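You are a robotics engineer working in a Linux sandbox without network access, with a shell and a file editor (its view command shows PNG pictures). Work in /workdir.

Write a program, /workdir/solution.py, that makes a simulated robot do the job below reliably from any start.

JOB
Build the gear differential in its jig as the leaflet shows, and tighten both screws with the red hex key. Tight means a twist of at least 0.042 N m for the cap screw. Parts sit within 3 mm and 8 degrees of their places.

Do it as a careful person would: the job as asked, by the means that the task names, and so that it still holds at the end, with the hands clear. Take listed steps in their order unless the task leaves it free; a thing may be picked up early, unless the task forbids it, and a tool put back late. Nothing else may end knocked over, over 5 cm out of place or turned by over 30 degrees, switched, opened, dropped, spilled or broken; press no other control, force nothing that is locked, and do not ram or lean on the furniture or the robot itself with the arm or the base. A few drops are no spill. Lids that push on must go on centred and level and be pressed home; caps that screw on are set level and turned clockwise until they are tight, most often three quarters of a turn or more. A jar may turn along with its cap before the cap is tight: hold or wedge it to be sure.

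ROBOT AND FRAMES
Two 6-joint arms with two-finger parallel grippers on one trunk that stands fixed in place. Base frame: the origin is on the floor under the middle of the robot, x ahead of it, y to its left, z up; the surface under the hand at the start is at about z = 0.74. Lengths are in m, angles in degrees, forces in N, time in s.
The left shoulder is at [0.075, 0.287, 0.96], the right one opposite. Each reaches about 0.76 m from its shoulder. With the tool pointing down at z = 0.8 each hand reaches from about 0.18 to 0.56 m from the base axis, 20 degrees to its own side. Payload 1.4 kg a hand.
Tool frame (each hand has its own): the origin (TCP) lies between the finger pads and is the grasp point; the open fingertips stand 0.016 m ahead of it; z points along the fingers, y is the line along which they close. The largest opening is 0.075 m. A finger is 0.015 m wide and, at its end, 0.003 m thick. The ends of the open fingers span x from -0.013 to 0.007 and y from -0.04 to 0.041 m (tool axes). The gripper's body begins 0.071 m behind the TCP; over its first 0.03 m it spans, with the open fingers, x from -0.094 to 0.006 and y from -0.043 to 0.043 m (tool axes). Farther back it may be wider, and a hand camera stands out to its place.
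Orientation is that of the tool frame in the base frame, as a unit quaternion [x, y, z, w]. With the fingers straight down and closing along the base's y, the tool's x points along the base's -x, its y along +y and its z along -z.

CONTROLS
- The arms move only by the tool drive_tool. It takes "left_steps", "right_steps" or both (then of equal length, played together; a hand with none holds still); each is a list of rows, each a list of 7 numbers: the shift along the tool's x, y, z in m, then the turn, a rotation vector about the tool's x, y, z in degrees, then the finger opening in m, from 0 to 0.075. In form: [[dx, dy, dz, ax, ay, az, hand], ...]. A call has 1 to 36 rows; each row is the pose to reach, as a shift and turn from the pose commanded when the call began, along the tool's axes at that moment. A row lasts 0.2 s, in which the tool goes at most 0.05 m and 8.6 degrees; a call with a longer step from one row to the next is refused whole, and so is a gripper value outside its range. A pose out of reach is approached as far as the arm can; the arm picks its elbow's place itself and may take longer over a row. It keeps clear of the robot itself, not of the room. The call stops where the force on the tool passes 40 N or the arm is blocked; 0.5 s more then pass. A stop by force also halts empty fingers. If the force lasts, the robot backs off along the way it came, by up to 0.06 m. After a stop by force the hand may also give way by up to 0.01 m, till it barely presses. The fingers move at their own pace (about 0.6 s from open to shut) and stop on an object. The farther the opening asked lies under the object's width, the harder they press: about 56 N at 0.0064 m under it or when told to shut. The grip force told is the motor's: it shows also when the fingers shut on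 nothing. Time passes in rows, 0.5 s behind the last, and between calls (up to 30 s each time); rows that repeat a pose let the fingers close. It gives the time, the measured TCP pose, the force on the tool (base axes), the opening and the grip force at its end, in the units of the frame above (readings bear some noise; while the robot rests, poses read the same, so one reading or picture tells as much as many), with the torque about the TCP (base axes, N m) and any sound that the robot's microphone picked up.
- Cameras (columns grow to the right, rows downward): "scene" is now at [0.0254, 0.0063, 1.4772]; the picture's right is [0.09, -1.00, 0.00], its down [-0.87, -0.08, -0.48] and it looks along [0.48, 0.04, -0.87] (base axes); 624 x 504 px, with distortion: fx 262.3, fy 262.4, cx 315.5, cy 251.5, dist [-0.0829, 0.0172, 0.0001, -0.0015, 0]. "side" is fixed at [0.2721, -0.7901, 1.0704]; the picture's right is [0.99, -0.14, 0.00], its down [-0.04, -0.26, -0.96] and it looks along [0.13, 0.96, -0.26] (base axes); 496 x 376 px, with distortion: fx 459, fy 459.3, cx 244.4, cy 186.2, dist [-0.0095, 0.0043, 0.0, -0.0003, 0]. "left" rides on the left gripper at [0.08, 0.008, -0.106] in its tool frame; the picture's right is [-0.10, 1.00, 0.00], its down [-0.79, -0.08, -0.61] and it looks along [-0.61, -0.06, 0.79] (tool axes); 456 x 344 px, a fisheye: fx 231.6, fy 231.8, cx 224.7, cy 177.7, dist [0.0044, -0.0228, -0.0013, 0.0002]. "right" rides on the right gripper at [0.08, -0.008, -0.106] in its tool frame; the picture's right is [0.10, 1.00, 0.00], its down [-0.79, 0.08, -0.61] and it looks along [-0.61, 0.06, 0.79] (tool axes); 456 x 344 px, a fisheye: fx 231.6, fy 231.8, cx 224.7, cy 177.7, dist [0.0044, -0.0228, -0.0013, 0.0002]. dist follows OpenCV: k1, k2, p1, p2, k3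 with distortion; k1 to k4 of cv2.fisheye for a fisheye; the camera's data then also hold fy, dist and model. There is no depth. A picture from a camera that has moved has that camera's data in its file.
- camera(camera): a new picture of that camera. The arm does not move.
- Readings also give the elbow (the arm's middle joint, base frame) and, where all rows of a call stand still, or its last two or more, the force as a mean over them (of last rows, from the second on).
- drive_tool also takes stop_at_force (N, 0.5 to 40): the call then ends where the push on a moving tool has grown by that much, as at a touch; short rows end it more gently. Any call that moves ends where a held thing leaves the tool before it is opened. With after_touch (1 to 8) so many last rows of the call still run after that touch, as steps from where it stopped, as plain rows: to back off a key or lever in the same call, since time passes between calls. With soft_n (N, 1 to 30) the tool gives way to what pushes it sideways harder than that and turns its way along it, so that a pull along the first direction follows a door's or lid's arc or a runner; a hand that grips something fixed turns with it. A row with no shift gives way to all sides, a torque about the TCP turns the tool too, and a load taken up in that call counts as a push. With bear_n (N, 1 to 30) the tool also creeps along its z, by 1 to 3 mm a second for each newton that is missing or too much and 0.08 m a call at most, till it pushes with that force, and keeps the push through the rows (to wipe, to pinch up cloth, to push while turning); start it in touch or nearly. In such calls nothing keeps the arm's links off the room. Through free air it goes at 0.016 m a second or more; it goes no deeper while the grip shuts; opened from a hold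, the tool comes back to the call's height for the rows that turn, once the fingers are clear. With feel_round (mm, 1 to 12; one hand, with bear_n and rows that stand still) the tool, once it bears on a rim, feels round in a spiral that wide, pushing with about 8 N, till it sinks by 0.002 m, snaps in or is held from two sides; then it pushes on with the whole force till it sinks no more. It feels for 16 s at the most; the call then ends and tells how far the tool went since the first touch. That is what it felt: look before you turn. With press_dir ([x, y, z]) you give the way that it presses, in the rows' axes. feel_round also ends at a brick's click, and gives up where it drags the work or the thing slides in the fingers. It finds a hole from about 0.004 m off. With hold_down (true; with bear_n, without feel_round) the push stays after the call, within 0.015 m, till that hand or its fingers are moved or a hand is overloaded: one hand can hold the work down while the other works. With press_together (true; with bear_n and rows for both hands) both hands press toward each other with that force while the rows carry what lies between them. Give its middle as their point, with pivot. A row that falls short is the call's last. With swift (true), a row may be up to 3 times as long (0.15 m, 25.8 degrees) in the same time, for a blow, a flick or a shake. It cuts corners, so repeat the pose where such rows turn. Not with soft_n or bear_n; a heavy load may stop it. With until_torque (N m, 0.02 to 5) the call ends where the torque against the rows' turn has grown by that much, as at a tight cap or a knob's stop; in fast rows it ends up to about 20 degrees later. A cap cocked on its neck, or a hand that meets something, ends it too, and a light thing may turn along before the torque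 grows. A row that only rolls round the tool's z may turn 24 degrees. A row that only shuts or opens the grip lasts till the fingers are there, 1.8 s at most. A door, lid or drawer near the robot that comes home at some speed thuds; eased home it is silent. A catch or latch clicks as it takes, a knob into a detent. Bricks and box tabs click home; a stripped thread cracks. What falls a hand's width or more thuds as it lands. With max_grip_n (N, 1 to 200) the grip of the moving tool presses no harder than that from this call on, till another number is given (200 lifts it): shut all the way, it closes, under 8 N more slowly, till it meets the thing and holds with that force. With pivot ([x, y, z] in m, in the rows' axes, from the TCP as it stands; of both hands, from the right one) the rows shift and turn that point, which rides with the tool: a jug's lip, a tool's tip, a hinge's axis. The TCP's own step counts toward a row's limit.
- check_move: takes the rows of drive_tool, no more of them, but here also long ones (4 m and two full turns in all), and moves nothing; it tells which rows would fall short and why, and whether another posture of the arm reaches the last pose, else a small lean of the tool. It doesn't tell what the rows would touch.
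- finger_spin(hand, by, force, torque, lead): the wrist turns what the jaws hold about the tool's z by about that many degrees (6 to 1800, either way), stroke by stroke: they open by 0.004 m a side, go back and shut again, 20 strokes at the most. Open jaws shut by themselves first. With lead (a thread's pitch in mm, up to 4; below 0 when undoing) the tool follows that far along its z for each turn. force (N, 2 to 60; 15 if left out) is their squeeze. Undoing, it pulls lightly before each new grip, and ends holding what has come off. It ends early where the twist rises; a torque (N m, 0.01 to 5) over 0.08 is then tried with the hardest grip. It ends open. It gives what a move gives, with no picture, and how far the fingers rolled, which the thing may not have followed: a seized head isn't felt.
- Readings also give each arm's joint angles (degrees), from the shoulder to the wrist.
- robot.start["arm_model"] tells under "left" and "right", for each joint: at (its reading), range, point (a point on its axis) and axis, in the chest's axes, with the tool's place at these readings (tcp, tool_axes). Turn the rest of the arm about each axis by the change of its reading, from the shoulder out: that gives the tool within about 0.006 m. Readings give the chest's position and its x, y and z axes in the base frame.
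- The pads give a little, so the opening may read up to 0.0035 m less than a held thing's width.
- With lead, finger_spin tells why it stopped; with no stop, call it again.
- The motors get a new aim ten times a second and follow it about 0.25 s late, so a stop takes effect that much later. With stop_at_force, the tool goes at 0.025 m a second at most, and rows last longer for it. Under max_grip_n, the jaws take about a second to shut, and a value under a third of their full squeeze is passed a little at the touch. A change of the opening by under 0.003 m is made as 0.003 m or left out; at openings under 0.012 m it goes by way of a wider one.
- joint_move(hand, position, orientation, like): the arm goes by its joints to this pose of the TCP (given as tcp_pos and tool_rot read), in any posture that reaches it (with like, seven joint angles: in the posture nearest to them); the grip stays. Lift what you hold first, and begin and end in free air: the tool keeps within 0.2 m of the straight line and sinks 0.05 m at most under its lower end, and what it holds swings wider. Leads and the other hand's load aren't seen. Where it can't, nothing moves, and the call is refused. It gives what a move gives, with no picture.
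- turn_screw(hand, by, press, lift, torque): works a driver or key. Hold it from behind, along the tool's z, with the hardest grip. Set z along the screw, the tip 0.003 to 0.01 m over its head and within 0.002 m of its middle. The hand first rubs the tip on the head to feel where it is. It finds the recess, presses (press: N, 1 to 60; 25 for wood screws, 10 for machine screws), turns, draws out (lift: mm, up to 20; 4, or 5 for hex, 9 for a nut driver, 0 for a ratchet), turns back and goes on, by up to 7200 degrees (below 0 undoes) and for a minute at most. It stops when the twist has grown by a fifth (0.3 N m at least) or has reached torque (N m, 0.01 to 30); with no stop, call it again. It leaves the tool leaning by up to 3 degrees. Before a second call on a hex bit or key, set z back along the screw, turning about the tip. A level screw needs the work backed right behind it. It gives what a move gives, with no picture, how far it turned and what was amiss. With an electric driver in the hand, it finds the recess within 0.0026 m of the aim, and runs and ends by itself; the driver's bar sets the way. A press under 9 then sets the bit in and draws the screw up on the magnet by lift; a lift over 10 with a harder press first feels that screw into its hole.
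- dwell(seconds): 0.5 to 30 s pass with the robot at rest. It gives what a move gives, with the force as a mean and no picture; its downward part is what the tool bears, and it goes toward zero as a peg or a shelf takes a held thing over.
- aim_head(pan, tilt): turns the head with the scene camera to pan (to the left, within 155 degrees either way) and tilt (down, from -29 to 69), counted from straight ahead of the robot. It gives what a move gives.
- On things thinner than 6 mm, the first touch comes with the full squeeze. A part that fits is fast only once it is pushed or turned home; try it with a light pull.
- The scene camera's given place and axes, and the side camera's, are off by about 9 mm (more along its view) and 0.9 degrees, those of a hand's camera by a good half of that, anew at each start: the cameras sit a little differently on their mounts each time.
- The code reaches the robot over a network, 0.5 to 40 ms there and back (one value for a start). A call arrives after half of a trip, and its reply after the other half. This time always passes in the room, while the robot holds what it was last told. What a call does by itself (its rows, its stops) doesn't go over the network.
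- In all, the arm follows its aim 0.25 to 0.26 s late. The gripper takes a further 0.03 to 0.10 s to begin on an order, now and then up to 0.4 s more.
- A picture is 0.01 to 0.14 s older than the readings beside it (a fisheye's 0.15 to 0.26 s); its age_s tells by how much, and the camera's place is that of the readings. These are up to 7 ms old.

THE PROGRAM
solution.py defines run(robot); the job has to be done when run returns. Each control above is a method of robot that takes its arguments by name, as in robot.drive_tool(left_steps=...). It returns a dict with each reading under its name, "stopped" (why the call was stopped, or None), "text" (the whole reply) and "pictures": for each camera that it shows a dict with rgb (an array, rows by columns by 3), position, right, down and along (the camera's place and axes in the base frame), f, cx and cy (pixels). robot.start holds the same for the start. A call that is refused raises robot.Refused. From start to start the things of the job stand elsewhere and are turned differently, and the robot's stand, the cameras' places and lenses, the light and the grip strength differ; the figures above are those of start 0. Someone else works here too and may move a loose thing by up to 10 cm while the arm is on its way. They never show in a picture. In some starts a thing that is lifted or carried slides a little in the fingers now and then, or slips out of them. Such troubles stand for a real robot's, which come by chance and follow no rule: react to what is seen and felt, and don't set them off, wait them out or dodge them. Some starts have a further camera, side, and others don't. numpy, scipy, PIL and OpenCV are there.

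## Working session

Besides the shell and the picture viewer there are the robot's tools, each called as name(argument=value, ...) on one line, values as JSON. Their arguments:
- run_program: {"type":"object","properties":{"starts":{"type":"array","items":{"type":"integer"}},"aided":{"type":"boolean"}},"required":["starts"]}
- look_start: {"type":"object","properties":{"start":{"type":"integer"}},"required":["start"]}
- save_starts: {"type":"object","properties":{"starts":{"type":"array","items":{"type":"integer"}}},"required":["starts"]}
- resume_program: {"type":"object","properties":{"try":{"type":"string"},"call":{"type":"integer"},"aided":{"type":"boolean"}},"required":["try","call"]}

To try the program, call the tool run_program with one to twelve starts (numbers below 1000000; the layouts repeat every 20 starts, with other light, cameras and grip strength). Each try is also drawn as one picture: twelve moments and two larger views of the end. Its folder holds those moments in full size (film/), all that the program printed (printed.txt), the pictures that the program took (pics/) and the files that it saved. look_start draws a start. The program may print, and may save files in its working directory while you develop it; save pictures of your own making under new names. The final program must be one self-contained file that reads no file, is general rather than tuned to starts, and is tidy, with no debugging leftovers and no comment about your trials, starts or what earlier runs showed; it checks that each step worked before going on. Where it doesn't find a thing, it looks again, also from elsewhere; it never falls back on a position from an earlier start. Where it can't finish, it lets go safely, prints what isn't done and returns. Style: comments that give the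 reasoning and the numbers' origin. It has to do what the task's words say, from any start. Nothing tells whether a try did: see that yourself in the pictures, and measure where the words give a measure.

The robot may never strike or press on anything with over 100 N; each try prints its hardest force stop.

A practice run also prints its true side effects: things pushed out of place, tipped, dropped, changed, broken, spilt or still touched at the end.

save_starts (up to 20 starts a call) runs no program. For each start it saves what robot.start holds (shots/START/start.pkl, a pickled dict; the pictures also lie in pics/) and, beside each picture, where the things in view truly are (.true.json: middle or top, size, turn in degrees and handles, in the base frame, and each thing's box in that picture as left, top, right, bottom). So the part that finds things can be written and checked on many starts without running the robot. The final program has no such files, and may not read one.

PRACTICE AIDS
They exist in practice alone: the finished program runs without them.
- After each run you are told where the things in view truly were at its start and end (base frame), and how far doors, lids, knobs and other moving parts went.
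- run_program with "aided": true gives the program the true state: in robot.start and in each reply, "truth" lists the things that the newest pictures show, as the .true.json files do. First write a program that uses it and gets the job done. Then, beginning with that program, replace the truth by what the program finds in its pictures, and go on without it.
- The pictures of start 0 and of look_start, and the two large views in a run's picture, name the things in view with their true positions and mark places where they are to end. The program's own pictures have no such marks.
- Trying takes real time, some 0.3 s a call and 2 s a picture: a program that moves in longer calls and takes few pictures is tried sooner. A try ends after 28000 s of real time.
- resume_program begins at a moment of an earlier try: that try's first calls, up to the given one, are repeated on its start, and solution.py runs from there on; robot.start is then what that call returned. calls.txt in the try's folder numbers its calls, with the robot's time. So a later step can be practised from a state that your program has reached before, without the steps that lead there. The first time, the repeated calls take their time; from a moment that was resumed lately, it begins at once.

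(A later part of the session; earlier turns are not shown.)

run_program(starts=[61,62,64,66,67,72], aided=true)

```text
start 61: the program ran to its end; ended at 3139 s after 2067 calls; force stops 0; side effects: dif key is still touched; picture: runs/033_start61/film.png
truly, at the start (base frame, m): differential case middle [0.245, 0.128, 0.762], turned 81.0 degrees; sun gear middle [0.364, 0.384, 0.759], turned 28.0 degrees; planet cross middle [0.46, 0.142, 0.748], turned 54.0 degrees; sun gear middle [0.41, 0.285, 0.767], turned -90.0 degrees; gasket middle [0.29, -0.144, 0.758], turned -85.0 degrees; ring gear middle [0.461, -0.132, 0.75], turned 102.0 degrees; hub bearing middle [0.283, -0.215, 0.76], turned -85.0 degrees; drive cup middle [0.27, 0.192, 0.759], turned 57.0 degrees; cap screw middle [0.293, -0.259, 0.757], turned -130.0 degrees; red hex key middle [0.397, -0.229, 0.795], turned -85.0 degrees; flange board middle [0.339, -0.186, 0.762], turned -85.0 degrees; differential jig middle [0.355, 0.02, 0.761], turned -90.0 degrees; gear board middle [0.355, 0.23, 0.759], turned -90.0 degrees; differential leaflet middle [0.681, 0.074, 0.873], turned -104.0 degrees
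truly, at the end (base frame, m): differential case middle [0.354, 0.015, 0.798], turned 87.0 degrees; sun gear middle [0.354, 0.019, 0.785], turned 1.0 degrees; planet cross middle [0.353, 0.012, 0.806], turned 41.0 degrees; sun gear middle [0.353, 0.005, 0.828], turned -140.0 degrees; gasket middle [0.353, 0.01, 0.814], turned -93.0 degrees; ring gear middle [0.353, 0.007, 0.825], turned 87.0 degrees; hub bearing middle [0.283, -0.215, 0.76], turned -85.0 degrees; drive cup middle [0.27, 0.192, 0.759], turned 57.0 degrees; cap screw middle [0.352, -0.013, 0.814], turned 76.0 degrees; cap screw middle [0.355, 0.03, 0.823], turned -162.0 degrees; red hex key middle [0.347, 0.038, 0.909], turned -33.0 degrees; differential jig middle [0.354, 0.02, 0.761], turned -93.0 degrees; gear board middle [0.355, 0.23, 0.759], turned -90.0 degrees; flange board middle [0.339, -0.186, 0.762], turned -85.0 degrees; differential leaflet middle [0.681, 0.074, 0.873], turned -104.0 degrees

start 62: the program ran to its end; ended at 878 s after 499 calls; force stops 0; side effects: none; picture: runs/033_start62/film.png
truly, at the start (base frame, m): differential case middle [0.256, 0.288, 0.762], turned 46.0 degrees; sun gear middle [0.346, 0.262, 0.767], turned 3.0 degrees; planet cross middle [0.399, 0.152, 0.758], turned 133.0 degrees; sun gear middle [0.4, 0.225, 0.767], turned -94.0 degrees; gasket middle [0.316, -0.203, 0.758], turned -88.0 degrees; ring gear middle [0.431, -0.202, 0.758], turned 43.0 degrees; hub bearing middle [0.305, -0.273, 0.76], turned -88.0 degrees; drive cup middle [0.235, 0.178, 0.748], turned -96.0 degrees; cap screw middle [0.378, -0.14, 0.749], turned -110.0 degrees; cap screw middle [0.319, -0.322, 0.757], turned 89.0 degrees; gear board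 middle [0.342, 0.174, 0.759], turned -94.0 degrees; red hex key middle [0.419, -0.292, 0.795], turned -88.0 degrees; flange board middle [0.362, -0.246, 0.762], turned -88.0 degrees; differential jig middle [0.355, -0.03, 0.761], turned -90.0 degrees; differential leaflet middle [0.658, -0.021, 0.873], turned -85.0 degrees
truly, at the end (base frame, m): differential case middle [0.355, -0.03, 0.791], turned 90.0 degrees; sun gear middle [0.354, -0.03, 0.777], turned -27.0 degrees; planet cross middle [0.355, -0.031, 0.8], turned 45.0 degrees; sun gear middle [0.355, -0.031, 0.823], turned -119.0 degrees; gasket middle [0.355, -0.03, 0.808], turned -90.0 degrees; ring gear middle [0.355, -0.03, 0.819], turned 90.0 degrees; hub bearing middle [0.305, -0.273, 0.76], turned -88.0 degrees; drive cup middle [0.235, 0.178, 0.748], turned -96.0 degrees; cap screw middle [0.355, -0.053, 0.815], turned 159.0 degrees; cap screw middle [0.356, -0.009, 0.817], turned -128.0 degrees; differential jig middle [0.355, -0.03, 0.761], turned -90.0 degrees; flange board middle [0.362, -0.246, 0.762], turned -88.0 degrees; red hex key middle [0.419, -0.292, 0.795], turned -88.0 degrees; differential leaflet middle [0.658, -0.021, 0.873], turned -85.0 degrees; gear board middle [0.342, 0.174, 0.759], turned -94.0 degrees

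start 64: the program ran to its end; ended at 2400 s after 1287 calls; force stops 2, the hardest at 40 N; side effects: dif case on the floor; dif sun on the floor; picture: runs/033_start64/film.png
truly, at the start (base frame, m): differential case middle [0.435, 0.044, 0.766], turned 11.0 degrees; sun gear middle [0.465, 0.32, 0.759], turned -108.0 degrees; planet cross middle [0.546, 0.165, 0.755], turned -80.0 degrees; sun gear middle [0.548, 0.23, 0.767], turned -90.0 degrees; gasket middle [0.444, -0.2, 0.758], turned -89.0 degrees; ring gear middle [0.565, -0.152, 0.758], turned -15.0 degrees; hub bearing middle [0.432, -0.27, 0.76], turned -89.0 degrees; drive cup middle [0.386, 0.223, 0.748], turned 90.0 degrees; cap screw middle [0.514, -0.363, 0.749], turned -110.0 degrees; gear board middle [0.493, 0.175, 0.759], turned -90.0 degrees; differential jig middle [0.505, -0.03, 0.761], turned -90.0 degrees; red hex key middle [0.546, -0.291, 0.795], turned -89.0 degrees; flange board middle [0.49, -0.244, 0.762], turned -89.0 degrees; towel tray middle [0.425, -0.845, 0.755], turned -90.0 degrees
truly, at the end (base frame, m): differential case middle [0.139, 0.456, 0.022], turned 32.0 degrees; sun gear middle [0.258, 0.565, 0.01], turned 60.0 degrees; planet cross middle [0.576, -0.021, 0.748], turned -27.0 degrees; sun gear middle [0.638, -0.038, 0.749], turned -46.0 degrees; gasket middle [0.599, -0.032, 0.753], turned 107.0 degrees; ring gear middle [0.504, -0.032, 0.793], turned 0.0 degrees; hub bearing middle [0.432, -0.27, 0.76], turned -89.0 degrees; drive cup middle [0.386, 0.223, 0.748], turned 90.0 degrees; cap screw middle [0.505, -0.013, 0.795], turned -133.0 degrees; cap screw middle [0.504, -0.054, 0.792], turned 71.0 degrees; red hex key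 middle [0.546, -0.291, 0.795], turned -89.0 degrees; flange board middle [0.49, -0.244, 0.762], turned -89.0 degrees; gear board middle [0.493, 0.175, 0.759], turned -90.0 degrees

start 66: the program ran to its end; ended at 3247 s after 2297 calls; force stops 0; side effects: dif key is still touched; picture: runs/033_start66/film.png
truly, at the start (base frame, m): differential case middle [0.421, 0.207, 0.766], turned -177.0 degrees; sun gear middle [0.435, 0.484, 0.759], turned -30.0 degrees; planet cross middle [0.414, 0.356, 0.755], turned 26.0 degrees; sun gear middle [0.5, 0.377, 0.767], turned -92.0 degrees; gasket middle [0.416, -0.053, 0.758], turned -93.0 degrees; ring gear middle [0.555, -0.064, 0.758], turned -60.0 degrees; hub bearing middle [0.399, -0.122, 0.76], turned -93.0 degrees; drive cup middle [0.518, 0.431, 0.748], turned -5.0 degrees; towel tray middle [0.375, -0.695, 0.755], turned -90.0 degrees; red hex key middle [0.511, -0.151, 0.795], turned -93.0 degrees; gear board middle [0.442, 0.324, 0.759], turned -92.0 degrees; flange board middle [0.458, -0.1, 0.762], turned -93.0 degrees
truly, at the end (base frame, m): differential case middle [0.455, 0.12, 0.791], turned 90.0 degrees; sun gear middle [0.455, 0.12, 0.777], turned -60.0 degrees; planet cross middle [0.455, 0.12, 0.8], turned 45.0 degrees; sun gear middle [0.456, 0.12, 0.823], turned -121.0 degrees; gasket middle [0.455, 0.12, 0.808], turned -180.0 degrees; ring gear middle [0.456, 0.119, 0.819], turned 0.0 degrees; hub bearing middle [0.399, -0.122, 0.76], turned -93.0 degrees; drive cup middle [0.518, 0.431, 0.748], turned -5.0 degrees; cap screw middle [0.455, 0.142, 0.812], turned 50.0 degrees; cap screw middle [0.455, 0.097, 0.815], turned 114.0 degrees; red hex key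 middle [0.456, 0.136, 0.911], turned -40.0 degrees; differential jig middle [0.455, 0.12, 0.761], turned -90.0 degrees; gear board middle [0.442, 0.324, 0.759], turned -92.0 degrees; flange board middle [0.458, -0.1, 0.762], turned -93.0 degrees; differential leaflet middle [0.755, 0.108, 0.873], turned -102.0 degrees; towel tray middle [0.375, -0.695, 0.755], turned -90.0 degrees

start 67: the program ran to its end; ended at 229 s after 71 calls; force stops 0; side effects: none; picture: runs/033_start67/film.png
truly, at the start (base frame, m): differential case middle [0.239, 0.197, 0.764], turned -162.0 degrees; sun gear middle [0.373, 0.369, 0.759], turned -118.0 degrees; planet cross middle [0.395, 0.163, 0.757], turned -175.0 degrees; sun gear middle [0.41, 0.285, 0.767], turned -90.0 degrees; gasket middle [0.333, -0.148, 0.758], turned -90.0 degrees; ring gear middle [0.459, -0.157, 0.758], turned 7.0 degrees; hub bearing middle [0.32, -0.218, 0.76], turned -90.0 degrees; drive cup middle [0.319, 0.217, 0.759], turned 0.0 degrees; cap screw middle [0.246, -0.165, 0.749], turned -29.0 degrees; cap screw middle [0.323, -0.339, 0.749], turned -88.0 degrees; red hex key middle [0.433, -0.241, 0.795], turned -90.0 degrees; flange board middle [0.378, -0.193, 0.762], turned -90.0 degrees; gear board middle [0.355, 0.23, 0.759], turned -90.0 degrees; differential jig middle [0.355, 0.02, 0.761], turned -90.0 degrees; differential leaflet middle [0.657, 0.118, 0.873], turned -100.0 degrees
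truly, at the end (base frame, m): differential case middle [0.239, 0.197, 0.764], turned -162.0 degrees; sun gear middle [0.373, 0.369, 0.759], turned -118.0 degrees; planet cross middle [0.395, 0.163, 0.757], turned -175.0 degrees; sun gear middle [0.41, 0.285, 0.767], turned -90.0 degrees; gasket middle [0.333, -0.148, 0.758], turned -90.0 degrees; ring gear middle [0.459, -0.157, 0.758], turned 7.0 degrees; hub bearing middle [0.32, -0.218, 0.76], turned -90.0 degrees; drive cup middle [0.319, 0.217, 0.759], turned 0.0 degrees; cap screw middle [0.246, -0.165, 0.749], turned -29.0 degrees; gear board middle [0.355, 0.23, 0.759], turned -90.0 degrees; differential jig middle [0.355, 0.02, 0.761], turned -90.0 degrees; red hex key middle [0.433, -0.241, 0.795], turned -90.0 degrees; flange board middle [0.378, -0.193, 0.762], turned -90.0 degrees; differential leaflet middle [0.657, 0.118, 0.873], turned -100.0 degrees; towel tray middle [0.275, -0.795, 0.755], turned -90.0 degrees

start 72: the program ran to its end; ended at 297 s after 150 calls; force stops 0; side effects: dif spider is still touched; picture: runs/033_start72/film.png
truly, at the start (base frame, m): differential case middle [0.339, 0.074, 0.77], turned 24.0 degrees; sun gear middle [0.395, 0.23, 0.75], turned -179.0 degrees; planet cross middle [0.504, 0.029, 0.751], turned 135.0 degrees; sun gear middle [0.473, 0.173, 0.767], turned -93.0 degrees; gasket middle [0.36, -0.245, 0.758], turned -90.0 degrees; ring gear middle [0.307, -0.395, 0.755], turned -133.0 degrees; hub bearing middle [0.347, -0.315, 0.76], turned -90.0 degrees; drive cup middle [0.46, 0.239, 0.751], turned -111.0 degrees; cap screw middle [0.51, -0.317, 0.749], turned -53.0 degrees; cap screw middle [0.392, -0.408, 0.749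], turned -157.0 degrees; red hex key middle [0.46, -0.338, 0.795], turned -90.0 degrees; flange board middle [0.405, -0.29, 0.762], turned -90.0 degrees; differential jig middle [0.405, -0.08, 0.761], turned -90.0 degrees; gear board middle [0.415, 0.12, 0.759], turned -93.0 degrees
truly, at the end (base frame, m): differential case middle [0.405, -0.08, 0.791], turned 90.0 degrees; sun gear middle [0.405, -0.08, 0.777], turned 61.0 degrees; planet cross middle [0.233, -0.067, 0.82], turned 120.0 degrees; sun gear middle [0.473, 0.173, 0.767], turned -93.0 degrees; gasket middle [0.36, -0.245, 0.758], turned -90.0 degrees; ring gear middle [0.307, -0.395, 0.755], turned -133.0 degrees; hub bearing middle [0.347, -0.315, 0.76], turned -90.0 degrees; drive cup middle [0.46, 0.239, 0.751], turned -111.0 degrees; cap screw middle [0.51, -0.317, 0.749], turned -53.0 degrees; cap screw middle [0.392, -0.408, 0.749], turned -157.0 degrees; differential jig middle [0.405, -0.08, 0.761], turned -90.0 degrees; gear board middle [0.415, 0.12, 0.759], turned -93.0 degrees; red hex key middle [0.46, -0.338, 0.795], turned -90.0 degrees; flange board middle [0.405, -0.29, 0.762], turned -90.0 degrees
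```

```bash
cd /workdir; for s in 61 62 64 66 67 72; do echo "#### $s"; grep -E "CHECKPOINT|trying|Not done|SLIP|REFUSED|BOARD|BAD|drive_tool\]" runs/033_start$s/out.txt | cut -c1-150 | head -40; done
```

```text
#### 61
=== CHECKPOINT stock call 29 t 59.9 real 154 cpu 52 MB 278
=== CHECKPOINT case call 80 t 173.4 real 314 cpu 60 MB 278
=== CHECKPOINT lower sun call 139 t 267.4 real 480 cpu 68 MB 278
=== CHECKPOINT cross call 195 t 352.9 real 621 cpu 81 MB 278
=== CHECKPOINT upper sun call 253 t 444.4 real 750 cpu 90 MB 278
=== CHECKPOINT gasket call 292 t 516.6 real 846 cpu 101 MB 278
=== CHECKPOINT ring call 348 t 609.5 real 981 cpu 112 MB 278
=== CHECKPOINT first screw call 409 t 715.9 real 1117 cpu 121 MB 278
the second screw does not sit right; trying again
the second screw does not sit right; trying again
=== CHECKPOINT second screw call 616 t 1044.4 real 1758 cpu 148 MB 278
the first screw does not get tight; trying again
the first screw does not get tight; trying again
the first screw does not get tight; trying again
there is no room to turn the first screw; trying again
there is no room to turn the first screw; trying again
Not done: five attempts failed
#### 62
=== CHECKPOINT stock call 29 t 57.1 real 148 cpu 35 MB 293
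=== CHECKPOINT case call 77 t 162.6 real 305 cpu 44 MB 293
=== CHECKPOINT lower sun call 117 t 223.6 real 413 cpu 49 MB 293
   BOARD MOVED flange board [-1.208 -1.278 -0.046  0.008 -0.024 -0.561]
=== CHECKPOINT cross call 178 t 320.3 real 575 cpu 56 MB 293
=== CHECKPOINT upper sun call 224 t 395.6 real 694 cpu 64 MB 293
=== CHECKPOINT gasket call 275 t 477.7 real 812 cpu 73 MB 293
=== CHECKPOINT ring call 339 t 573.4 real 990 cpu 85 MB 293
  THING first screw placed [354.7  -7.8 814.7] tilt 0 yaw 150 | truth [ 1.3 -0.2  2.3] tilt 14 yaw -123 BAD
=== CHECKPOINT first screw call 381 t 647.0 real 1100 cpu 91 MB 293
the second screw does not sit right; trying again
the second screw is no longer where it was; trying again
the grip on the second screw failed; trying again
the grip on the second screw failed; trying again
  THING second screw found 0.90 [388.2 -80.1 749.6] tilt 17 yaw 1 | truth [-33.2  27.1  65.4] tilt 0 yaw 159 BAD
  THING second screw found 0.71 [389.1 -79.7 747.6] tilt 19 yaw 1 | truth [-34.1  26.7  67.4] tilt 0 yaw 159 BAD
no grip on the second screw; trying again
Not done: five attempts failed
#### 64
  THING second screw found 0.96 [ 513.8 -363.   747.6] tilt 11 yaw -0 | truth [ 0.2 -0.   1.4] tilt 0 yaw -110 BAD
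=== CHECKPOINT stock call 29 t 60.0 real 155 cpu 39 MB 292
=== CHECKPOINT case call 115 t 225.7 real 430 cpu 54 MB 292
  THING lower sun placed [505.5 -29.8 777.2] tilt 0 yaw -30 | truth [-20.5  -6.2  44.8] tilt 2 yaw -116 BAD
=== CHECKPOINT lower sun call 215 t 436.0 real 902 cpu 96 MB 372
  THING cross placed [505.5 -29.8 800. ] tilt 0 yaw 135 | truth [  3.5  -0.2 -12. ] tilt 11 yaw -134 BAD
=== CHECKPOINT cross call 323 t 657.5 real 1179 cpu 133 MB 372
  THING upper sun placed [505.5 -29.8 822.8] tilt 180 yaw 150 | truth [ -4.5  -0.2 -11.8] tilt 177 yaw -118 BAD
=== CHECKPOINT upper sun call 421 t 859.6 real 1426 cpu 169 MB 372
  THING gasket placed [505.5 -29.8 807.5] tilt 0 yaw 90 | truth [-0.5 -2.2 -9.5] tilt 9 yaw 89 BAD
=== CHECKPOINT gasket call 527 t 1077.9 real 1744 cpu 204 MB 372
  THING ring placed [505.5 -29.8 818.8] tilt 0 yaw 90 | truth [ -1.5  -2.2 -25.8] tilt 0 yaw 0 BAD
=== CHECKPOINT ring call 1013 t 1850.1 real 3081 cpu 283 MB 372
  THING first screw placed [505.6  -7.4 815. ] tilt 0 yaw 60 | truth [ -0.6  -5.6 -20. ] tilt 35 yaw -133 BAD
=== CHECKPOINT first screw call 1122 t 2072.8 real 3379 cpu 326 MB 382
  [1140 drive_tool] stopped in row 4 (right hand): the force on the tool passed its limit at 40 N (the readings are from after the | right joints allo
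stopped in row 4 (right hand): the force on the tool passed its limit at 40 N (the readings are from after the stop); the commanded pose is now the me
  [1155 drive_tool] stopped in row 3 (right hand): the force on the tool passed its limit at 40 N (the readings are from after the | right joints allo
stopped in row 3 (right hand): the force on the tool passed its limit at 40 N (the readings are from after the stop); the commanded pose is now the me
  THING second screw placed [505.4 -52.2 815. ] tilt 0 yaw 180 | truth [ -1.4  -1.8 -23. ] tilt 0 yaw 71 BAD
the second screw does not sit right; trying again
the grip on the second screw failed; trying again
the second screw was not found; trying again
Not done: five attempts failed
#### 66
  THING upper sun found 0.88 [435.4 488.5 757.7] tilt 21 yaw -6 | truth [-0.4 -4.5  1.3] tilt 0 yaw -30 BAD
=== CHECKPOINT stock call 28 t 54.4 real 146 cpu 44 MB 293
=== CHECKPOINT case call 94 t 210.9 real 396 cpu 61 MB 293
=== CHECKPOINT lower sun call 129 t 267.1 real 495 cpu 67 MB 293
=== CHECKPOINT cross call 176 t 338.6 real 617 cpu 72 MB 293
=== CHECKPOINT upper sun call 230 t 426.4 real 766 cpu 82 MB 293
   watch 0.20 0.72 [ 0.3 -0.1  2.2 -0.4 -0.7  0.3] (np.int64(642), np.float64(0.6588785046728972)) SLIP
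  THING gasket placed [455.5 119.5 807.6] tilt 0 yaw 90 | truth [-0.5  1.5  3.4] tilt 7 yaw -178 BAD
the gasket does not sit right; trying again
=== CHECKPOINT gasket call 351 t 619.1 real 1052 cpu 104 MB 293
  [406 drive_tool] stopped in row 6 (left hand): the held thing left the tool; the commanded pose is now the measured one | left joints allow a turn a
stopped in row 6 (left hand): the held thing left the tool; the commanded pose is now the measured one; trying again
=== CHECKPOINT ring call 473 t 827.4 real 1342 cpu 133 MB 293
=== CHECKPOINT first screw call 511 t 886.1 real 1429 cpu 139 MB 293
   watch 0.06 0.46 [ 0.3 -0.6  4.  -1.1  3.9 -0. ] (np.int64(1497), np.float64(0.7368069472277889)) SLIP
=== CHECKPOINT second screw call 693 t 1150.9 real 2026 cpu 151 MB 293
   watch 0.49 0.65 [ 6.8 -1.1 -2.6 -1.  -5.7  0. ] (np.int64(480), np.float64(0.8041666666666667)) SLIP
   watch 0.48 0.64 [ 6.1 -1.1 -3.5 -0.8 -4.8 -0.4] (np.int64(609), np.float64(0.8374384236453202)) SLIP
   watch 0.54 0.69 [ 1.7 -0.6 -0.2 -0.7 -0.6 -0.2] (np.int64(170), np.float64(0.7823529411764706)) SLIP
   watch 0.29 0.58 [ 0.7 -1.3 -1.5 -1.6 -0.1 -0.1] (np.int64(448), np.float64(0.8325892857142857)) SLIP
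the first screw does not get tight; trying again
there is no room to turn the first screw; trying again
there is no room to turn the first screw; trying again
there is no room to turn the first screw; trying again
there is no room to turn the first screw; trying again
Not done: five attempts failed
#### 67
=== CHECKPOINT stock call 29 t 56.4 real 146 cpu 36 MB 293
  [36 drive_tool]  | left hand out of reach, approached as far as the arm can: row 17 (row 17: the arm would meet the robot's body; short by 0.004 m a
the left arm fell short; trying again
REFUSED joint_move it found no way there; nothing moved
  [43 drive_tool]  | left hand out of reach, approached as far as the arm can: row 16 (row 16: the arm would meet the robot's body; short by 0.011 m a
the left arm fell short; trying again
  [52 drive_tool]  | left hand out of reach, approached as far as the arm can: row 30 (row 30: the arm would meet the robot's body; short by 0.004 m a
the left arm fell short; trying again
  [61 drive_tool]  | left hand out of reach, approached as far as the arm can: row 16 (row 16: the arm would meet the robot's body; short by 0.012 m a
the left arm fell short; trying again
  [70 drive_tool]  | left hand out of reach, approached as far as the arm can: row 24 (row 24: the arm would meet the robot's body; short by 0.008 m a
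the left arm fell short; trying again
Not done: five attempts failed
#### 72
=== CHECKPOINT stock call 29 t 55.7 real 135 cpu 35 MB 293
=== CHECKPOINT case call 71 t 154.3 real 271 cpu 43 MB 293
=== CHECKPOINT lower sun call 113 t 231.1 real 409 cpu 50 MB 293
   watch 0.42 0.60 [ 0.6 -0.9 -0.   1.4  1.6 -0.9] (np.int64(416), np.float64(0.6081730769230769)) SLIP
  [138 drive_tool]  | left hand out of reach, approached as far as the arm can: row 19 (row 19: the arm would meet the robot's body; short by 0.022 m 
the left arm fell short; trying again
  [141 drive_tool]  | left hand out of reach, approached as far as the arm can: row 3 (row 3: the arm would meet the robot's body; short by 0.019 m an
the left arm fell short; trying again
  [144 drive_tool]  | left hand out of reach, approached as far as the arm can: row 3 (row 3: the arm would meet the robot's body; short by 0.019 m an
the left arm fell short; trying again
  [147 drive_tool]  | left hand out of reach, approached as far as the arm can: row 3 (row 3: the arm would meet the robot's body; short by 0.017 m an
the left arm fell short; trying again
  [150 drive_tool]  | left hand out of reach, approached as far as the arm can: row 3 (row 3: the arm would meet the robot's body; short by 0.018 m an
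the left arm fell short; trying again
Not done: five attempts failed
```

```bash
cd /workdir && awk '/CHECKPOINT second screw/{f=1} f' runs/033_start61/out.txt | grep -vE "settle|^ look|spot|pose " | cut -c1-170 | head -130
```

```text
=== CHECKPOINT second screw call 616 t 1044.4 real 1758 cpu 148 MB 278
  THING key found 0.91 [ 397.7 -228.5  793.6] tilt 0 yaw 94 | truth [-0.7 -0.5  1.4] tilt 0 yaw -85
plan key right 2.31 [ 16.  25. 110.  44.  -7. -77.] [ 16.  24. 108.  47.  -8. -78.] 0.029 lean 5 [ 0.  0. -4.] to [ 392. -215.  758.] tilt 0
gripped 0.0129 [-0.3 -0.2 -0.1  0.1  0.1  0.5]
in hand 0.0129 [ 0.1  0.5 -0.   0.5 -0.4 -0.9]
sweep first screw right 295 525
route left 47 -3.3 [0.025 0.013]
   watch 0.41 0.53 [-0.9 -0.8 -0.9 -1.   1.1  0.3] None 
   observed [-0.3 -0.8  1.4  0.1 -0.1 -0.1] at point [-0.4 -0.8  1.3]
route left 47 -4.6 [0.011 0.025]
 stroke 0 miss 0 start 525 aim [-0.6 -0.1  0.1] hover [0.4 0.5 3. ]
 touch [-0.8 -1.1 -1.8]
     507 [-0.2  0.6 -1.9] lag 0.40 ex 0.10 in total 20 [-2.7 -3.2  1.9] [-0.07  0.    0.04]
     467 [ 1.8 -0.2 -2.3] lag 0.05 ex -0.25 in total 60 [-3.  -2.   3.7] [0.01 0.02 0.01]
     427 [ 2.6 -0.4 -2.2] lag -0.10 ex -0.40  total 60 [-2.5 -2.7  5. ] [-0.03  0.05  0.03]
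   watch 0.41 0.53 [-0.1  0.1 -1.2 -0.6 -0.3  0.4] None 
 stroke 1 miss 1 start 467 aim [-0.7 -0.2 -0. ] hover [0.5 0.3 1.7]
 touch [-0.7 -0.7 -2.3]
     450 [ 2.7 -1.3 -3. ] lag 0.04 ex -0.26  total 60 [-1.3 -2.9  0.5] [-0.03  0.09  0.02]
 stroke 2 miss 2 start 490 aim [-1.1 -0.3 -0. ] hover [0.2 0.7 2.7]
 touch [-0.6 -0.1 -1.9]
     471 [ 0.4 -2.3 -1.9] lag 0.16 ex -0.14 in total 80 [-1.5 -1.6  1.5] [0.05 0.02 0.03]
     431 [ 0.3 -1.1 -2.4] lag 0.29 ex -0.01 in total 120 [-2.3 -2.   4.4] [0.02 0.06 0.06]
     391 [ 1.2 -0.  -1.4] lag 0.29 ex -0.01  total 120 [1.5 2.  6.9] [0.01 0.09 0.03]
     371 [ 1.6  0.6 -1. ] lag 0.24 ex -0.06  total 120 [1.7 2.2 2.8] [0.03 0.05 0.05]
     351 [ 2.3  0.6 -0.9] lag 0.23 ex -0.07  total 120 [2.9 3.  3.5] [0.02 0.08 0.  ]
 stroke 3 miss 3 start 512 aim [-1.8 -0.  -0.1] hover [0.4 0.5 2.2]
 touch [-0.7 -0.6 -2.1]
     491 [-0.   0.1 -1.9] lag 0.14 ex -0.16 in total 140 [-2.  -2.4  1. ] [ 0.   -0.01  0.06]
     451 [ 1.2  0.1 -2.5] lag 0.12 ex -0.18 in total 180 [-3.6 -2.1  4.5] [-0.03  0.05  0.02]
     411 [ 2.2  0.3 -2.6] lag 0.13 ex -0.17 in total 220 [-1.9 -1.5  3.3] [0.05 0.04 0.02]
     371 [ 3.4  0.3 -1.5] lag 0.34 ex 0.04  total 220 [2.1 1.3 5.5] [-0.02  0.04  0.01]
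 stroke 4 miss 4 start 472 aim [-1.1 -0.2 -0.3] hover [0.4 0.3 3.2]
 touch [-0.5 -1.1 -2.3]
     453 [ 1.1 -2.3 -2.5] lag 0.14 ex -0.16  total 220 [-1.8 -2.7  1.2] [-0.02  0.04  0.03]
 stroke 5 miss 5 start 493 aim [-1.2 -0.3 -0.3] hover [0.1 0.9 2.9]
 touch [-1.2 -0.1 -1.8]
     472 [ 0.5  0.5 -2.1] lag 0.39 ex 0.09 in total 240 [-2.7 -3.2  2.6] [0.01 0.01 0.02]
     432 [ 1.8  1.8 -2.7] lag 0.12 ex -0.18  total 240 [-3.5 -2.8  3.5] [ 0.04  0.06 -0.01]
   watch 0.43 0.54 [-0.2  0.1 -1.2 -0.5 -0.3  0.4] None 
 stroke 6 miss 6 start 472 aim [-0.9 -0.  -0.3] hover [0.3 0.4 1. ]
 touch [-0.5 -0.5 -2.5]
     452 [ 0.3 -2.1 -2.4] lag 0.36 ex 0.06 in total 260 [-2.4 -1.2  1. ] [ 0.    0.01 -0.01]
     412 [ 1.2 -1.2 -1.8] lag 0.21 ex -0.09 in total 300 [2.1 1.9 3.3] [-0.03  0.08  0.07]
     372 [ 1.8 -0.6 -1.7] lag 0.41 ex 0.11 in total 340 [1.4 2.7 4.8] [0.03 0.05 0.03]
     332 [ 2.8 -0.5 -2. ] lag 0.20 ex -0.10  total 340 [2.  2.4 5.3] [0.04 0.06 0.02]
   observed [-0.5  0.1 -1.  -0.3 -0.   0.2] at point [-0.5  0.1 -1. ]
 stroke 7 miss 7 start 493 aim [-1.3 -0.3 -0.6] hover [0.3 0.6 2.9]
 touch [-0.9 -1.5 -3.1]
     474 [ 0.4 -3.2 -3.4] lag 0.39 ex 0.23  total 340 [-2.  -3.2  1.3] [0.06 0.04 0.01]
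 stroke 8 miss 8 start 515 aim [-2.2 -0.1 -0.5] hover [0.5 0.5 1.6]
 touch [-0.6 -0.7 -3.2]
     495 [ 0.3  0.5 -3.6] lag 0.26 ex -0.04 in total 360 [-2.  -2.4  1.7] [-0.03 -0.02 -0.02]
     455 [ 2.2  0.7 -3.7] lag 0.36 ex 0.25 in total 400 [-2.8 -2.4  4.8] [0.03 0.06 0.02]
     415 [ 3.5  0.5 -3.7] lag 0.16 ex -0.14  total 400 [-2.1 -1.5  3.5] [-0.01  0.06  0.02]
 stroke 9 miss 9 start 515 aim [-2.3  0.  -0.7] hover [0.1 0.5 2.8]
 touch [-1.4 -1.2 -3.3]
     499 [ 0.1 -0.5 -3.6] lag 0.35 ex 0.10 in total 420 [-2.7 -2.1  2.5] [-0.05 -0.03  0.04]
     459 [ 0.8 -0.7 -4. ] lag 0.36 ex 0.11 in total 460 [-3.4 -2.1  3.7] [-0.02  0.09  0.03]
     419 [ 0.8 -0.1 -3.7] lag 0.23 ex 0.02 in total 500 [-2.7 -3.6  3.4] [0.01 0.09 0.04]
     379 [ 1.7  0.4 -2.8] lag 0.60 ex 0.30 in total 540 [2.3 2.1 5. ] [0.01 0.04 0.07]
     339 [ 2.4  0.2 -2.8] lag 0.39 ex 0.09 in total 580 [2.3 2.7 3.2] [0.05 0.08 0.03]
     299 [-2.1  0.2 -5.3] lag 0.58 ex 0.28 in total 620 [1.7 1.6 2.8] [ 0.04 -0.02  0.01]
     295 [-0.4 -1.7 -5.3] lag -0.27 ex -0.57 in total 624 [1.3 3.1 3.3] [ 0.08 -0.02  0.  ]
   watch 0.49 0.59 [ 1.2 -0.4  0.1 -0.6 -1.  -0.3] None 
    truth [('cap', 0.813, -163.0, 0), ('red', 0.866, 117.0, 0)]
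 stroke 10 miss 0 start 476 aim [-0.7 -0.9 -2.3] hover [0.6 0.3 2.1]
 touch [-0.4 -0.9 -2.7]
     457 [ 1.9 -0.1 -5. ] lag 0.20 ex -0.06 in total 644 [-2.2 -2.9  0.7] [0.01 0.02 0.02]
     417 [ 2.2 -0.7 -4. ] lag 0.26 ex 0.04 in total 684 [2.4 3.8 5.1] [0.02 0.05 0.04]
     377 [ 1.8 -0.7 -4.1] lag 0.32 ex 0.02 in total 724 [1.5 2.5 4.4] [-0.01  0.04  0.05]
     337 [ 1.2 -0.7 -4.3] lag 0.63 ex 0.33 in total 764 [1.2 2.  4.2] [0.05 0.08 0.02]
     297 [-2.7  0.5 -4.2] lag 0.83 ex 0.53  total 764 [2.5 2.3 3. ] [ 0.04 -0.03  0.02]
 stroke 11 miss 1 start 517 aim [-1.6 -1.  -2.6] hover [0.5 0.3 2.5]
 touch [-0.8 -1.4 -2.3]
     497 [ 0.8  1.1 -3.4] lag 0.40 ex 0.10 in total 784 [-2.7 -2.2  2.1] [-0.04  0.    0.03]
     457 [ 1.9  0.  -5.1] lag 0.23 ex -0.04 in total 824 [-2.5 -3.4  3.6] [-0.03  0.05 -0.02]
     417 [ 1.8 -0.6 -5. ] lag 0.23 ex -0.01 in total 864 [-0.5 -0.5  2.1] [0.   0.04 0.04]
     377 [ 1.9 -0.8 -4.1] lag 0.30 ex -0.11 in total 904 [1.8 0.9 2.7] [0.02 0.04 0.02]
     337 [ 1.5 -0.8 -4.1] lag 0.56 ex 0.26 in total 944 [1.3 2.2 4.6] [0.04 0.08 0.04]
     297 [-2.7  0.4 -4.3] lag 0.62 ex 0.32  total 944 [2.1 2.6 2.9] [ 0.03 -0.02  0.02]
 stroke 12 miss 2 start 518 aim [-1.6 -0.6 -2.9] hover [0.5 0.6 1.3]
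 touch [-0.7 -0.8 -2.6]
     502 [ 0.1 -0.1 -2.7] lag 0.22 ex -0.13 in total 964 [-1.8 -1.9  1. ] [-0.03  0.03  0.02]
     462 [ 0.5 -0.7 -2.9] lag 0.24 ex 0.00 in total 1004 [-2.7 -2.2  4.1] [0.   0.07 0.01]
     422 [ 0.2 -0.9 -2.8] lag 0.33 ex 0.10 in total 1044 [-2.2 -0.7  3.2] [0.   0.05 0.04]
     382 [ 1.7 -1.  -3.2] lag 0.19 ex -0.17 in total 1084 [1.8 3.4 3.9] [0.01 0.06 0.02]
     342 [ 1.3 -0.8 -4.3] lag 0.49 ex -0.08 in total 1124 [1.1 2.3 4. ] [-0.02  0.1   0.05]
     302 [-2.5  0.5 -4.3] lag 0.89 ex 0.59  total 1124 [1.7 1.7 4.1] [ 0.04 -0.03  0.02]
   watch 0.40 0.52 [-2.   0.7 -1.   0.4  0.8  0.1] None 
 stroke 13 miss 3 start 523 aim [-1.7 -1.4 -3.2] hover [0.6 0.4 3.3]
 touch [-0.9 -1.1 -2.4]
     506 [ 0.2  0.3 -2.6] lag 0.40 ex 0.09 in total 1144 [-2.9 -2.8  2.2] [-0.02  0.03 -0.01]
     466 [ 0.7 -0.2 -2.8] lag 0.42 ex 0.19 in total 1184 [-2.2 -2.8  3.8] [-0.03  0.03  0.01]
     426 [ 0.8  0.3 -2.9] lag 0.27 ex 0.04 in total 1224 [-2.4 -2.1  4. ] [0.   0.08 0.07]
     386 [ 2.2 -0.1 -2.9] lag 0.26 ex -0.06 in total 1264 [0.9 1.9 3.8] [0.02 0.05 0.02]
     346 [ 1.5 -0.5 -4.3] lag 0.47 ex -0.06 in total 1304 [1.3 2.  4.1] [0.06 0.05 0.03]
     306 [-2.3  1.  -4.2] lag 0.57 ex 0.27 in total 1344 [1.7 2.6 3.5] [ 0.05 -0.01  0.03]
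     295 [-0.3 -1.  -4.4] lag -0.10 ex -0.40 in total 1355 [2.3 2.  3.9] [0.02 0.01 0.  ]
   watch 0.47 0.60 [ 1.3 -0.6 -0.  -0.8 -1.1 -0.3] None 
    truth [('cap', 0.811, -162.0, 0), ('red', 0.865, 118.0, 1)]
 stroke 14 miss 0 start 476 aim [-1.1 -0.2 -4.3] hover [0.2 0.6 2.9]
 touch [-0.9 -0.3 -1.9]
     456 [-0.1 -2.  -1.9] lag 0.48 ex 0.25 in total 1375 [-1.9 -2.   1.6] [0.02 0.04 0.02]
     416 [ 0.2 -0.7 -1.1] lag 0.22 ex -0.01  total 1375 [1.5 1.5 4.2] [0.02 0.09 0.03]
     396 [ 0.3 -0.3 -0.7] lag 0.14 ex -0.16  total 1375 [3.3 2.8 2.4] [0.01 0.08 0.04]
     376 [ 1.2 -0.5 -0.7] lag 0.22 ex -0.09  total 1375 [1.2 2.9 2.4] [0.01 0.07 0.05]
     356 [ 2.  -1.5 -3.2] lag 0.26 ex -0.04 in total 1395 [1.1 2.8 2.8] [0.02 0.1  0.03]
     316 [-1.2 -0.6 -3.6] lag 0.40 ex 0.10 in total 1435 [1.7 2.3 3.7] [0.07 0.   0.01]
     295 [-2.3 -0.3 -3.6] lag 0.62 ex 0.38 in total 1456 [2.2 2.7 3.9] [ 0.04 -0.01  0.05]
   watch 0.47 0.61 [ 1.2 -0.4  0.1 -0.6 -1.1 -0.2] None 
    truth [('cap', 0.811, 34.0, 0), ('red', 0.865, 118.0, 1)]
 stroke 15 miss 0 start 477 aim [-1.1 -0.7 -4.9] hover [0.3 0.5 3.1]
 touch [-1.1 -1.1 -1.8]
     456 [ 1.3 -1.1 -2. ] lag -0.01 ex -0.25 in total 1476 [-3.6 -2.8  2.5] [-0.03  0.06  0.01]
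     416 [ 1.3 -0.9 -1.1] lag 0.41 ex 0.16  total 1476 [1.3 2.2 5.5] [-0.01  0.08  0.03]
     396 [ 3.2 -0.5 -1.2] lag 0.13 ex -0.17  total 1476 [1.4 1.7 2.1] [-0.01  0.07  0.03]
 stroke 16 miss 1 start 496 aim [-1.2 -1.1 -4.9] hover [0.2 0.3 2.5]
 touch [-1.  -0.7 -1.4]
     475 [ 0.4 -1.7 -1.5] lag 0.39 ex 0.15  total 1476 [-2.1 -2.4  2. ] [0.01 0.01 0.04]
     456 [ 0.9 -1.7 -1.5] lag 0.15 ex -0.09  total 1476 [-1.8 -0.9  0.8] [0.02 0.05 0.03]
 stroke 17 miss 2 start 496 aim [-1.3 -1.  -4.9] hover [0.4 0.6 2.1]
 touch [-0.3 -1.  -1.4]
     475 [ 0.2 -2.1 -1.5] lag 0.34 ex 0.11  total 1476 [-3.2 -2.1  2.2] [ 0.04 -0.01  0.04]
 stroke 18 miss 3 start 515 aim [-1.8 -0.9 -4.9] hover [0.5 0.4 2.2]
 touch [-0.1 -0.9 -1.7]
     498 [ 0.9  0.8 -1.9] lag 0.23 ex -0.12 in total 1496 [-3.1 -2.8  1.7] [-0.04  0.04  0.02]
     458 [ 2.3  1.  -2.2] lag -0.03 ex -0.27  total 1496 [-3.3 -2.   4.7] [-0.01  0.06  0.04]
 stroke 19 miss 4 start 498 aim [-1.3 -1.  -5. ] hover [0.3 0.5 3.1]
 touch [-1.1 -0.9 -1.8]
```

```bash
cd /workdir && awk '/CHECKPOINT second screw/{f=1} f' runs/033_start61/out.txt | grep -vE "settle|^ look|spot|pose |watch" | sed -E 's/\[[^]]*\] \[[^]]*\]$//; s/ +/ /g; s/ ex -?[0-9.]+//; s/ total [0-9]+//' | awk '/stroke 19/{f=1} f' | tr '\n' ' ' | sed 's/ stroke /\n#/g; s/hover \[[^]]*\]//g; s/lag //g; s/  */ /g' | cut -c1-330 | head -48
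```

```text
#19 miss 4 start 498 aim [-1.3 -1. -5. ] touch [-1.1 -0.9 -1.8] 479 [ 0.3 -0.9 -2. ] -0.02 in 439 [ 0.5 -0.4 -2.3] 0.19 in 399 [ 1.5 0.5 -1.3] 0.16 379 [ 2.2 0.4 -0.8] 0.27 
#20 miss 5 start 479 aim [-0.9 -0.9 -5.1] touch [-0.4 -0.5 -2. ] 460 [ 0.6 -1.5 -1.9] 0.36 in 420 [ 0.6 0.1 -2.1] 0.26 in 380 [ 1.7 0.6 -1.5] 0.55 361 [ 3.2 -0.5 -3.4] 0.24 
#21 miss 6 start 521 aim [-1.7 -0.8 -5.1] touch [-1. 0.3 -1.8] 503 [ 1.4 0.3 -3.3] 0.18 in 463 [ 2.5 -0.5 -4.8] 0.19 observed [-0.1 -0.2 -0.3 -0.1 -0. 0.3] at point [-0.1 -0.2 -0.3] 
#22 miss 7 start 503 aim [-1.4 -1. -5.2] touch [-0.6 -1.3 -2.3] 486 [ 1.5 -0.2 -2.2] 0.32 in 446 [ 2.9 0.6 -5. ] 0.48 
#23 miss 8 start 486 aim [-0.8 -1.4 -5.2] touch [-0.9 -0.7 -2.3] 466 [ 1.5 -2.2 -2.3] 0.17 
#24 miss 9 start 506 aim [-1.4 -1.6 -5.2] touch [-0.8 -0.8 -1.9] 488 [ 1.4 1.6 -3.1] 0.32 in 448 [ 1.8 0.7 -4.8] 0.29 in 408 [ 3. -0.1 -4.1] 1.43 
#25 miss 10 start 509 aim [-1.7 -1.2 -5.3] touch [-0.7 -0.5 -2.2] 490 [ 1.4 0.2 -4.6] 0.22 in 450 [ 3. -0.7 -4.7] 1.90 
#26 miss 11 start 492 aim [-1. -1.4 -5.3] touch [-0.1 -0.3 -2.1] 473 [ 2.6 -0.3 -2.3] 0.21 
#27 miss 12 start 513 aim [-1.5 -1.3 -5.3] touch [-0.7 -0.3 -2.1] 495 [ 2. -0.3 -3.5] 0.24 in 455 [ 3.1 -0.7 -5. ] 0.59 
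#28 miss 13 start 495 aim [-1. -1.3 -5.4] touch [-0.7 -1. -1.9] 477 [ 2.4 -1.9 -2.2] 0.13 
#29 miss 14 start 517 aim [-1.5 -1.1 -5.4] touch [-1. -0.8 -2. ] 497 [ 1.5 0. -2.1] 0.35 in 457 [ 3.9 0.1 -4.8] 0.36 observed [-0.1 -0.6 0.2 -0.3 0.1 0.1] at point [-0.1 -0.6 0.2] 
#30 miss 15 start 498 aim [-1.1 -1.8 -5.4] touch [-1.9 -1.8 -1.6] 476 [ 1.1 -2. -2. ] 0.04 in 436 [ 4.5 -2.2 -6.1] 0.41 
#31 miss 16 start 477 aim [-0.6 -1.8 -5.4] touch [-0.9 -1. -2.1] 456 [ 0.5 -3.2 -2.3] 0.24 
#32 miss 17 start 497 aim [-0.9 -1.8 -5.4] touch [-0.9 -0.4 -2.1] 479 [ 2. 0.4 -4. ] -0.01 in 439 [ 3.2 0.3 -4.6] 2.39 
#33 miss 18 start 482 aim [-0.8 -1.4 -5.5] touch [-0.6 -0.7 -2. ] 461 [ 0.6 -2.4 -2.2] 0.46 
#34 miss 19 start 502 aim [-1.4 -1.4 -5.4] touch [-0.2 -0.1 -1.9] 482 [ 3.5 0.3 -3.3] 0.09 
#35 miss 20 start 522 aim [-2. -1.2 -5.4] touch [-0.8 -1. -1.8] 507 [ 1.8 -0.2 -4.3] 0.31 in 467 [ 3.2 -0.3 -4.6] 2.98 
#36 miss 21 start 510 aim [-2.1 -1.1 -5.5] touch [-0.4 -1.3 -1.7] 491 [ 1.2 -1. -2. ] 0.28 in 451 [ 3. -0.6 -2.4] 0.42 
#37 miss 22 start 492 aim [-1.4 -1.2 -5.5] touch [-0.6 -0.5 -1.5] 473 [ 2. -0.9 -1.7] 0.04 in 433 [ 3.3 -0.4 -4.8] 0.16 route left 47 -5.5 [0.019 0.025] observed [ 0.8 -1.6 1.1 -0.6 -0.3 0.2] at point [ 0.8 -1.6 1.1] route left 47 -5.6 [0.025 0.018] 
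#38 miss 23 start 473 aim [-0.8 -1. -5.5] touch [-0.3 -0.7 -1.2] 454 [ 3.4 -1.5 -1. ] -0.04 
#39 miss 24 start 494 aim [-1.1 -1.2 -5.6] touch [-0.5 -0.6 -0.9] 476 [ 2.2 -0.7 -0.9] 0.11 the first screw does not get tight; trying again sweep first screw right 295 525 route left 47 -5.2 [0.025 0.012] observed [ 0.9 0. 0.2 0.2 -0.7 -0. ] at point [ 0.6 -0. 0.1] route left 47 -2.8 [0.01 0.025] 
#0 miss 0 start 525 aim [-0.8 -1. -4.2] touch [-0.7 -0.8 -1.7] 510 [-0.2 1.5 -1.9] 0.73 in 490 [ 3.4 -0.1 -4.5] 0.41 
#1 miss 1 start 470 aim [-1.1 -1.2 -4.3] touch [-0.8 0.1 -2. ] 451 [ 2.7 -0.7 -2.9] 0.16 
#2 miss 2 start 491 aim [-1.3 -1.3 -4.3] touch [-0.8 -0.3 -1.7] 474 [ 3. -0. -2.4] 0.19 
#3 miss 3 start 514 aim [-2.1 -1. -4.3] touch [-1. -0.4 -1.6] 496 [ 1. 0.1 -1.7] 0.19 in 456 [ 3.8 -0.4 -4.6] 3.23 
#4 miss 4 start 499 aim [-1.8 -1.1 -4.3] touch [-1. -0.5 -1.5] 482 [ 2.3 -0.2 -4. ] 0.19 in 442 [ 3.2 -1.2 -4.5] 3.84 
#5 miss 5 start 485 aim [-1.1 -1.1 -4.4] touch [ 0.1 -0.5 -1.6] 466 [ 3.4 -0.4 -4.2] 0.23 
#6 miss 6 start 506 aim [-1.5 -1.1 -4.4] touch [-0.5 -0.4 -1.6] 486 [ 2.7 -0.8 -2.7] 0.03 observed [-0.2 -1.1 0.4 -0.7 0.2 0. ] at point [-0.2 -1.1 0.4] 
#7 miss 7 start 466 aim [-0.4 -0.7 -4.4] touch [-1.1 -1.2 -1.5] 449 [ 2.4 -1.3 -2.8] 0.38 
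#8 miss 8 start 490 aim [-1. -1.2 -4.4] touch [-0.7 -0.5 -1.4] 471 [ 3.2 0.6 -1.3] -0.27 
#9 miss 9 start 510 aim [-1.5 -1.1 -4.4] touch [-0.2 -0.2 -1.4] 494 [ 1. -0.3 -1.6] 0.21 474 [ 2.8 -1.3 -3.6] 0.06 glide off right [-0.294 0.824 -0.205 -0.383 -0.327 2.012] None t: 2194.0 
#10 miss 10 start 514 aim [-1. -0.4 -4.4] touch [ 2.2 -1.5 -2.6] 490 [ 2.9 -2.8 -3.8] 0.04 
#11 miss 11 start 470 aim [-0.9 -1. -4.4] touch [-0.5 -0.4 -1.8] 451 [ 2.2 -0.5 -2.9] 0.23 in 411 [ 3.2 -0.7 -3.3] 2.93 
#12 miss 12 start 514 aim [-1.5 -0.9 -4.4] touch [-0.7 -1.8 -1.2] 496 [ 0.4 -1.6 -1.3] 0.21 476 [ 3.1 -1.3 -1.4] 0.06 
#13 miss 13 start 516 aim [-1.5 -0.9 -4.4] touch [-1.1 -0.6 -1.5] 499 [ 0.2 -0.1 -1.3] 0.04 479 [ 3.1 0.2 -3.8] 0.48 
#14 miss 14 start 519 aim [-2. -1.4 -4.4] touch [-1.9 -2.5 -5.1] 504 [-0.3 -1.9 -5.4] 0.29 in 464 [-0.2 -2.3 -5.5] 0.27 in 424 [-1.2 -1.4 -5.5] 0.27 in 384 [-1.6 -0.3 -4.2] 0.34 in 344 [-2.1 -1.9 -4.1] 0.41 observed [-0.6 -0.2 -0.7 -0.3 0.1 0. ] at point [-0.6 -0.2 -0.7] 
#15 miss 15 start 504 aim [-2. -1.6 -4.7] touch [-0.4 -0.6 -1.6] 488 [ 1.7 -0.2 -3.8] 0.06 in 448 [ 2.5 -0.7 -4.2] 3.96 
#16 miss 16 start 492 aim [-1.1 -1.2 -4.7] touch [-0.8 -0.9 -1.8] 474 [ 1.8 -0.8 -1.8] 0.11 in 434 [ 3.7 -0.9 -4.7] 4.03 
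#17 miss 17 start 478 aim [-0.8 -0.9 -4.8] touch [-0.5 0.1 -1.9] 461 [ 2.7 -0. -4.3] 0.22 
#18 miss 18 start 501 aim [-1.2 -0.9 -4.8] touch [-1.2 -1.6 -1.6] 483 [ 1.2 -1.5 -1.6] 0.07 
#19 miss 19 start 523 aim [-1.4 -0.9 -4.8] touch [-1.2 -1. -1.8] 508 [-0. 0.4 -1.8] 0.36 in 468 [ 3.3 0.1 -4.4] 0.15 glide off right [-0.212 0.407 0.655 -1.229 -0.368 2.016] None t: 2418.9 
#20 miss 20 start 508 aim [-1.2 -0.8 -4.9] touch [ 0.6 0.2 -3.4] 484 [ 1.9 -0.9 -4.2] -0.20 in 444 [ 3.2 -1.5 -4.3] 4.03 
#21 miss 21 start 488 aim [-1.1 -1.6 -4.9] touch [-0.3 -0.4 -1.9] 463 [ 2.2 -0.3 -1.9] 0.28 in 423 [ 3.7 0.6 -4.8] 4.57 
#22 miss 22 start 468 aim [-0.5 -1. -5. ] touch [-0.9 0. -1.5] 453 [ 1.7 -0.8 -1.7] 0.13 in 413 [ 5.1 -0.9 -3.1] 5.17 route left 47 -21.4 [0.008 0.025] observed [-0.5 -0.6 -0.5 -0.6 0. -0.1] at point [-0.5 -0.6 -0.5] 
#23 miss 23 start 518 aim [-1.7 -0.9 -4.9] touch [-1.1 -1.2 -2.5] 496 [ 1.3 -0.2 -2.5] 0.13 in 456 [ 1.8 0.6 -3.7] 0.12 in 416 [ 2.9 0.2 -4.8] 3.13 
#24 miss 24 start 519 aim [-2. -1.1 -5. ] touch [-0.2 -0.4 -3.4] 503 [ 0.6 0.6 -4.7] 0.23 in 463 [ 2.1 -0.4 -4.7] 4.84 in 443 [ 3.1 -0.2 -4.8] 5.54 the first screw does not get tight; trying again sweep first screw right 295 525 relocate 0.51 0.51 relocate 0.51 0.52 observed [-0.9 -0.8 0.8 -0.2 0.4 -0.1] at point [-0.7 -0.7 0.8]
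#0 miss 0 start 525 aim [-2. -1.1 -4.2] touch [-1.8 -1.6 -8.3] 508 [ -5.7 0.2 -19. ] 0.49 relocate 0.49 0.48 relocate 0.48 0.51 
```

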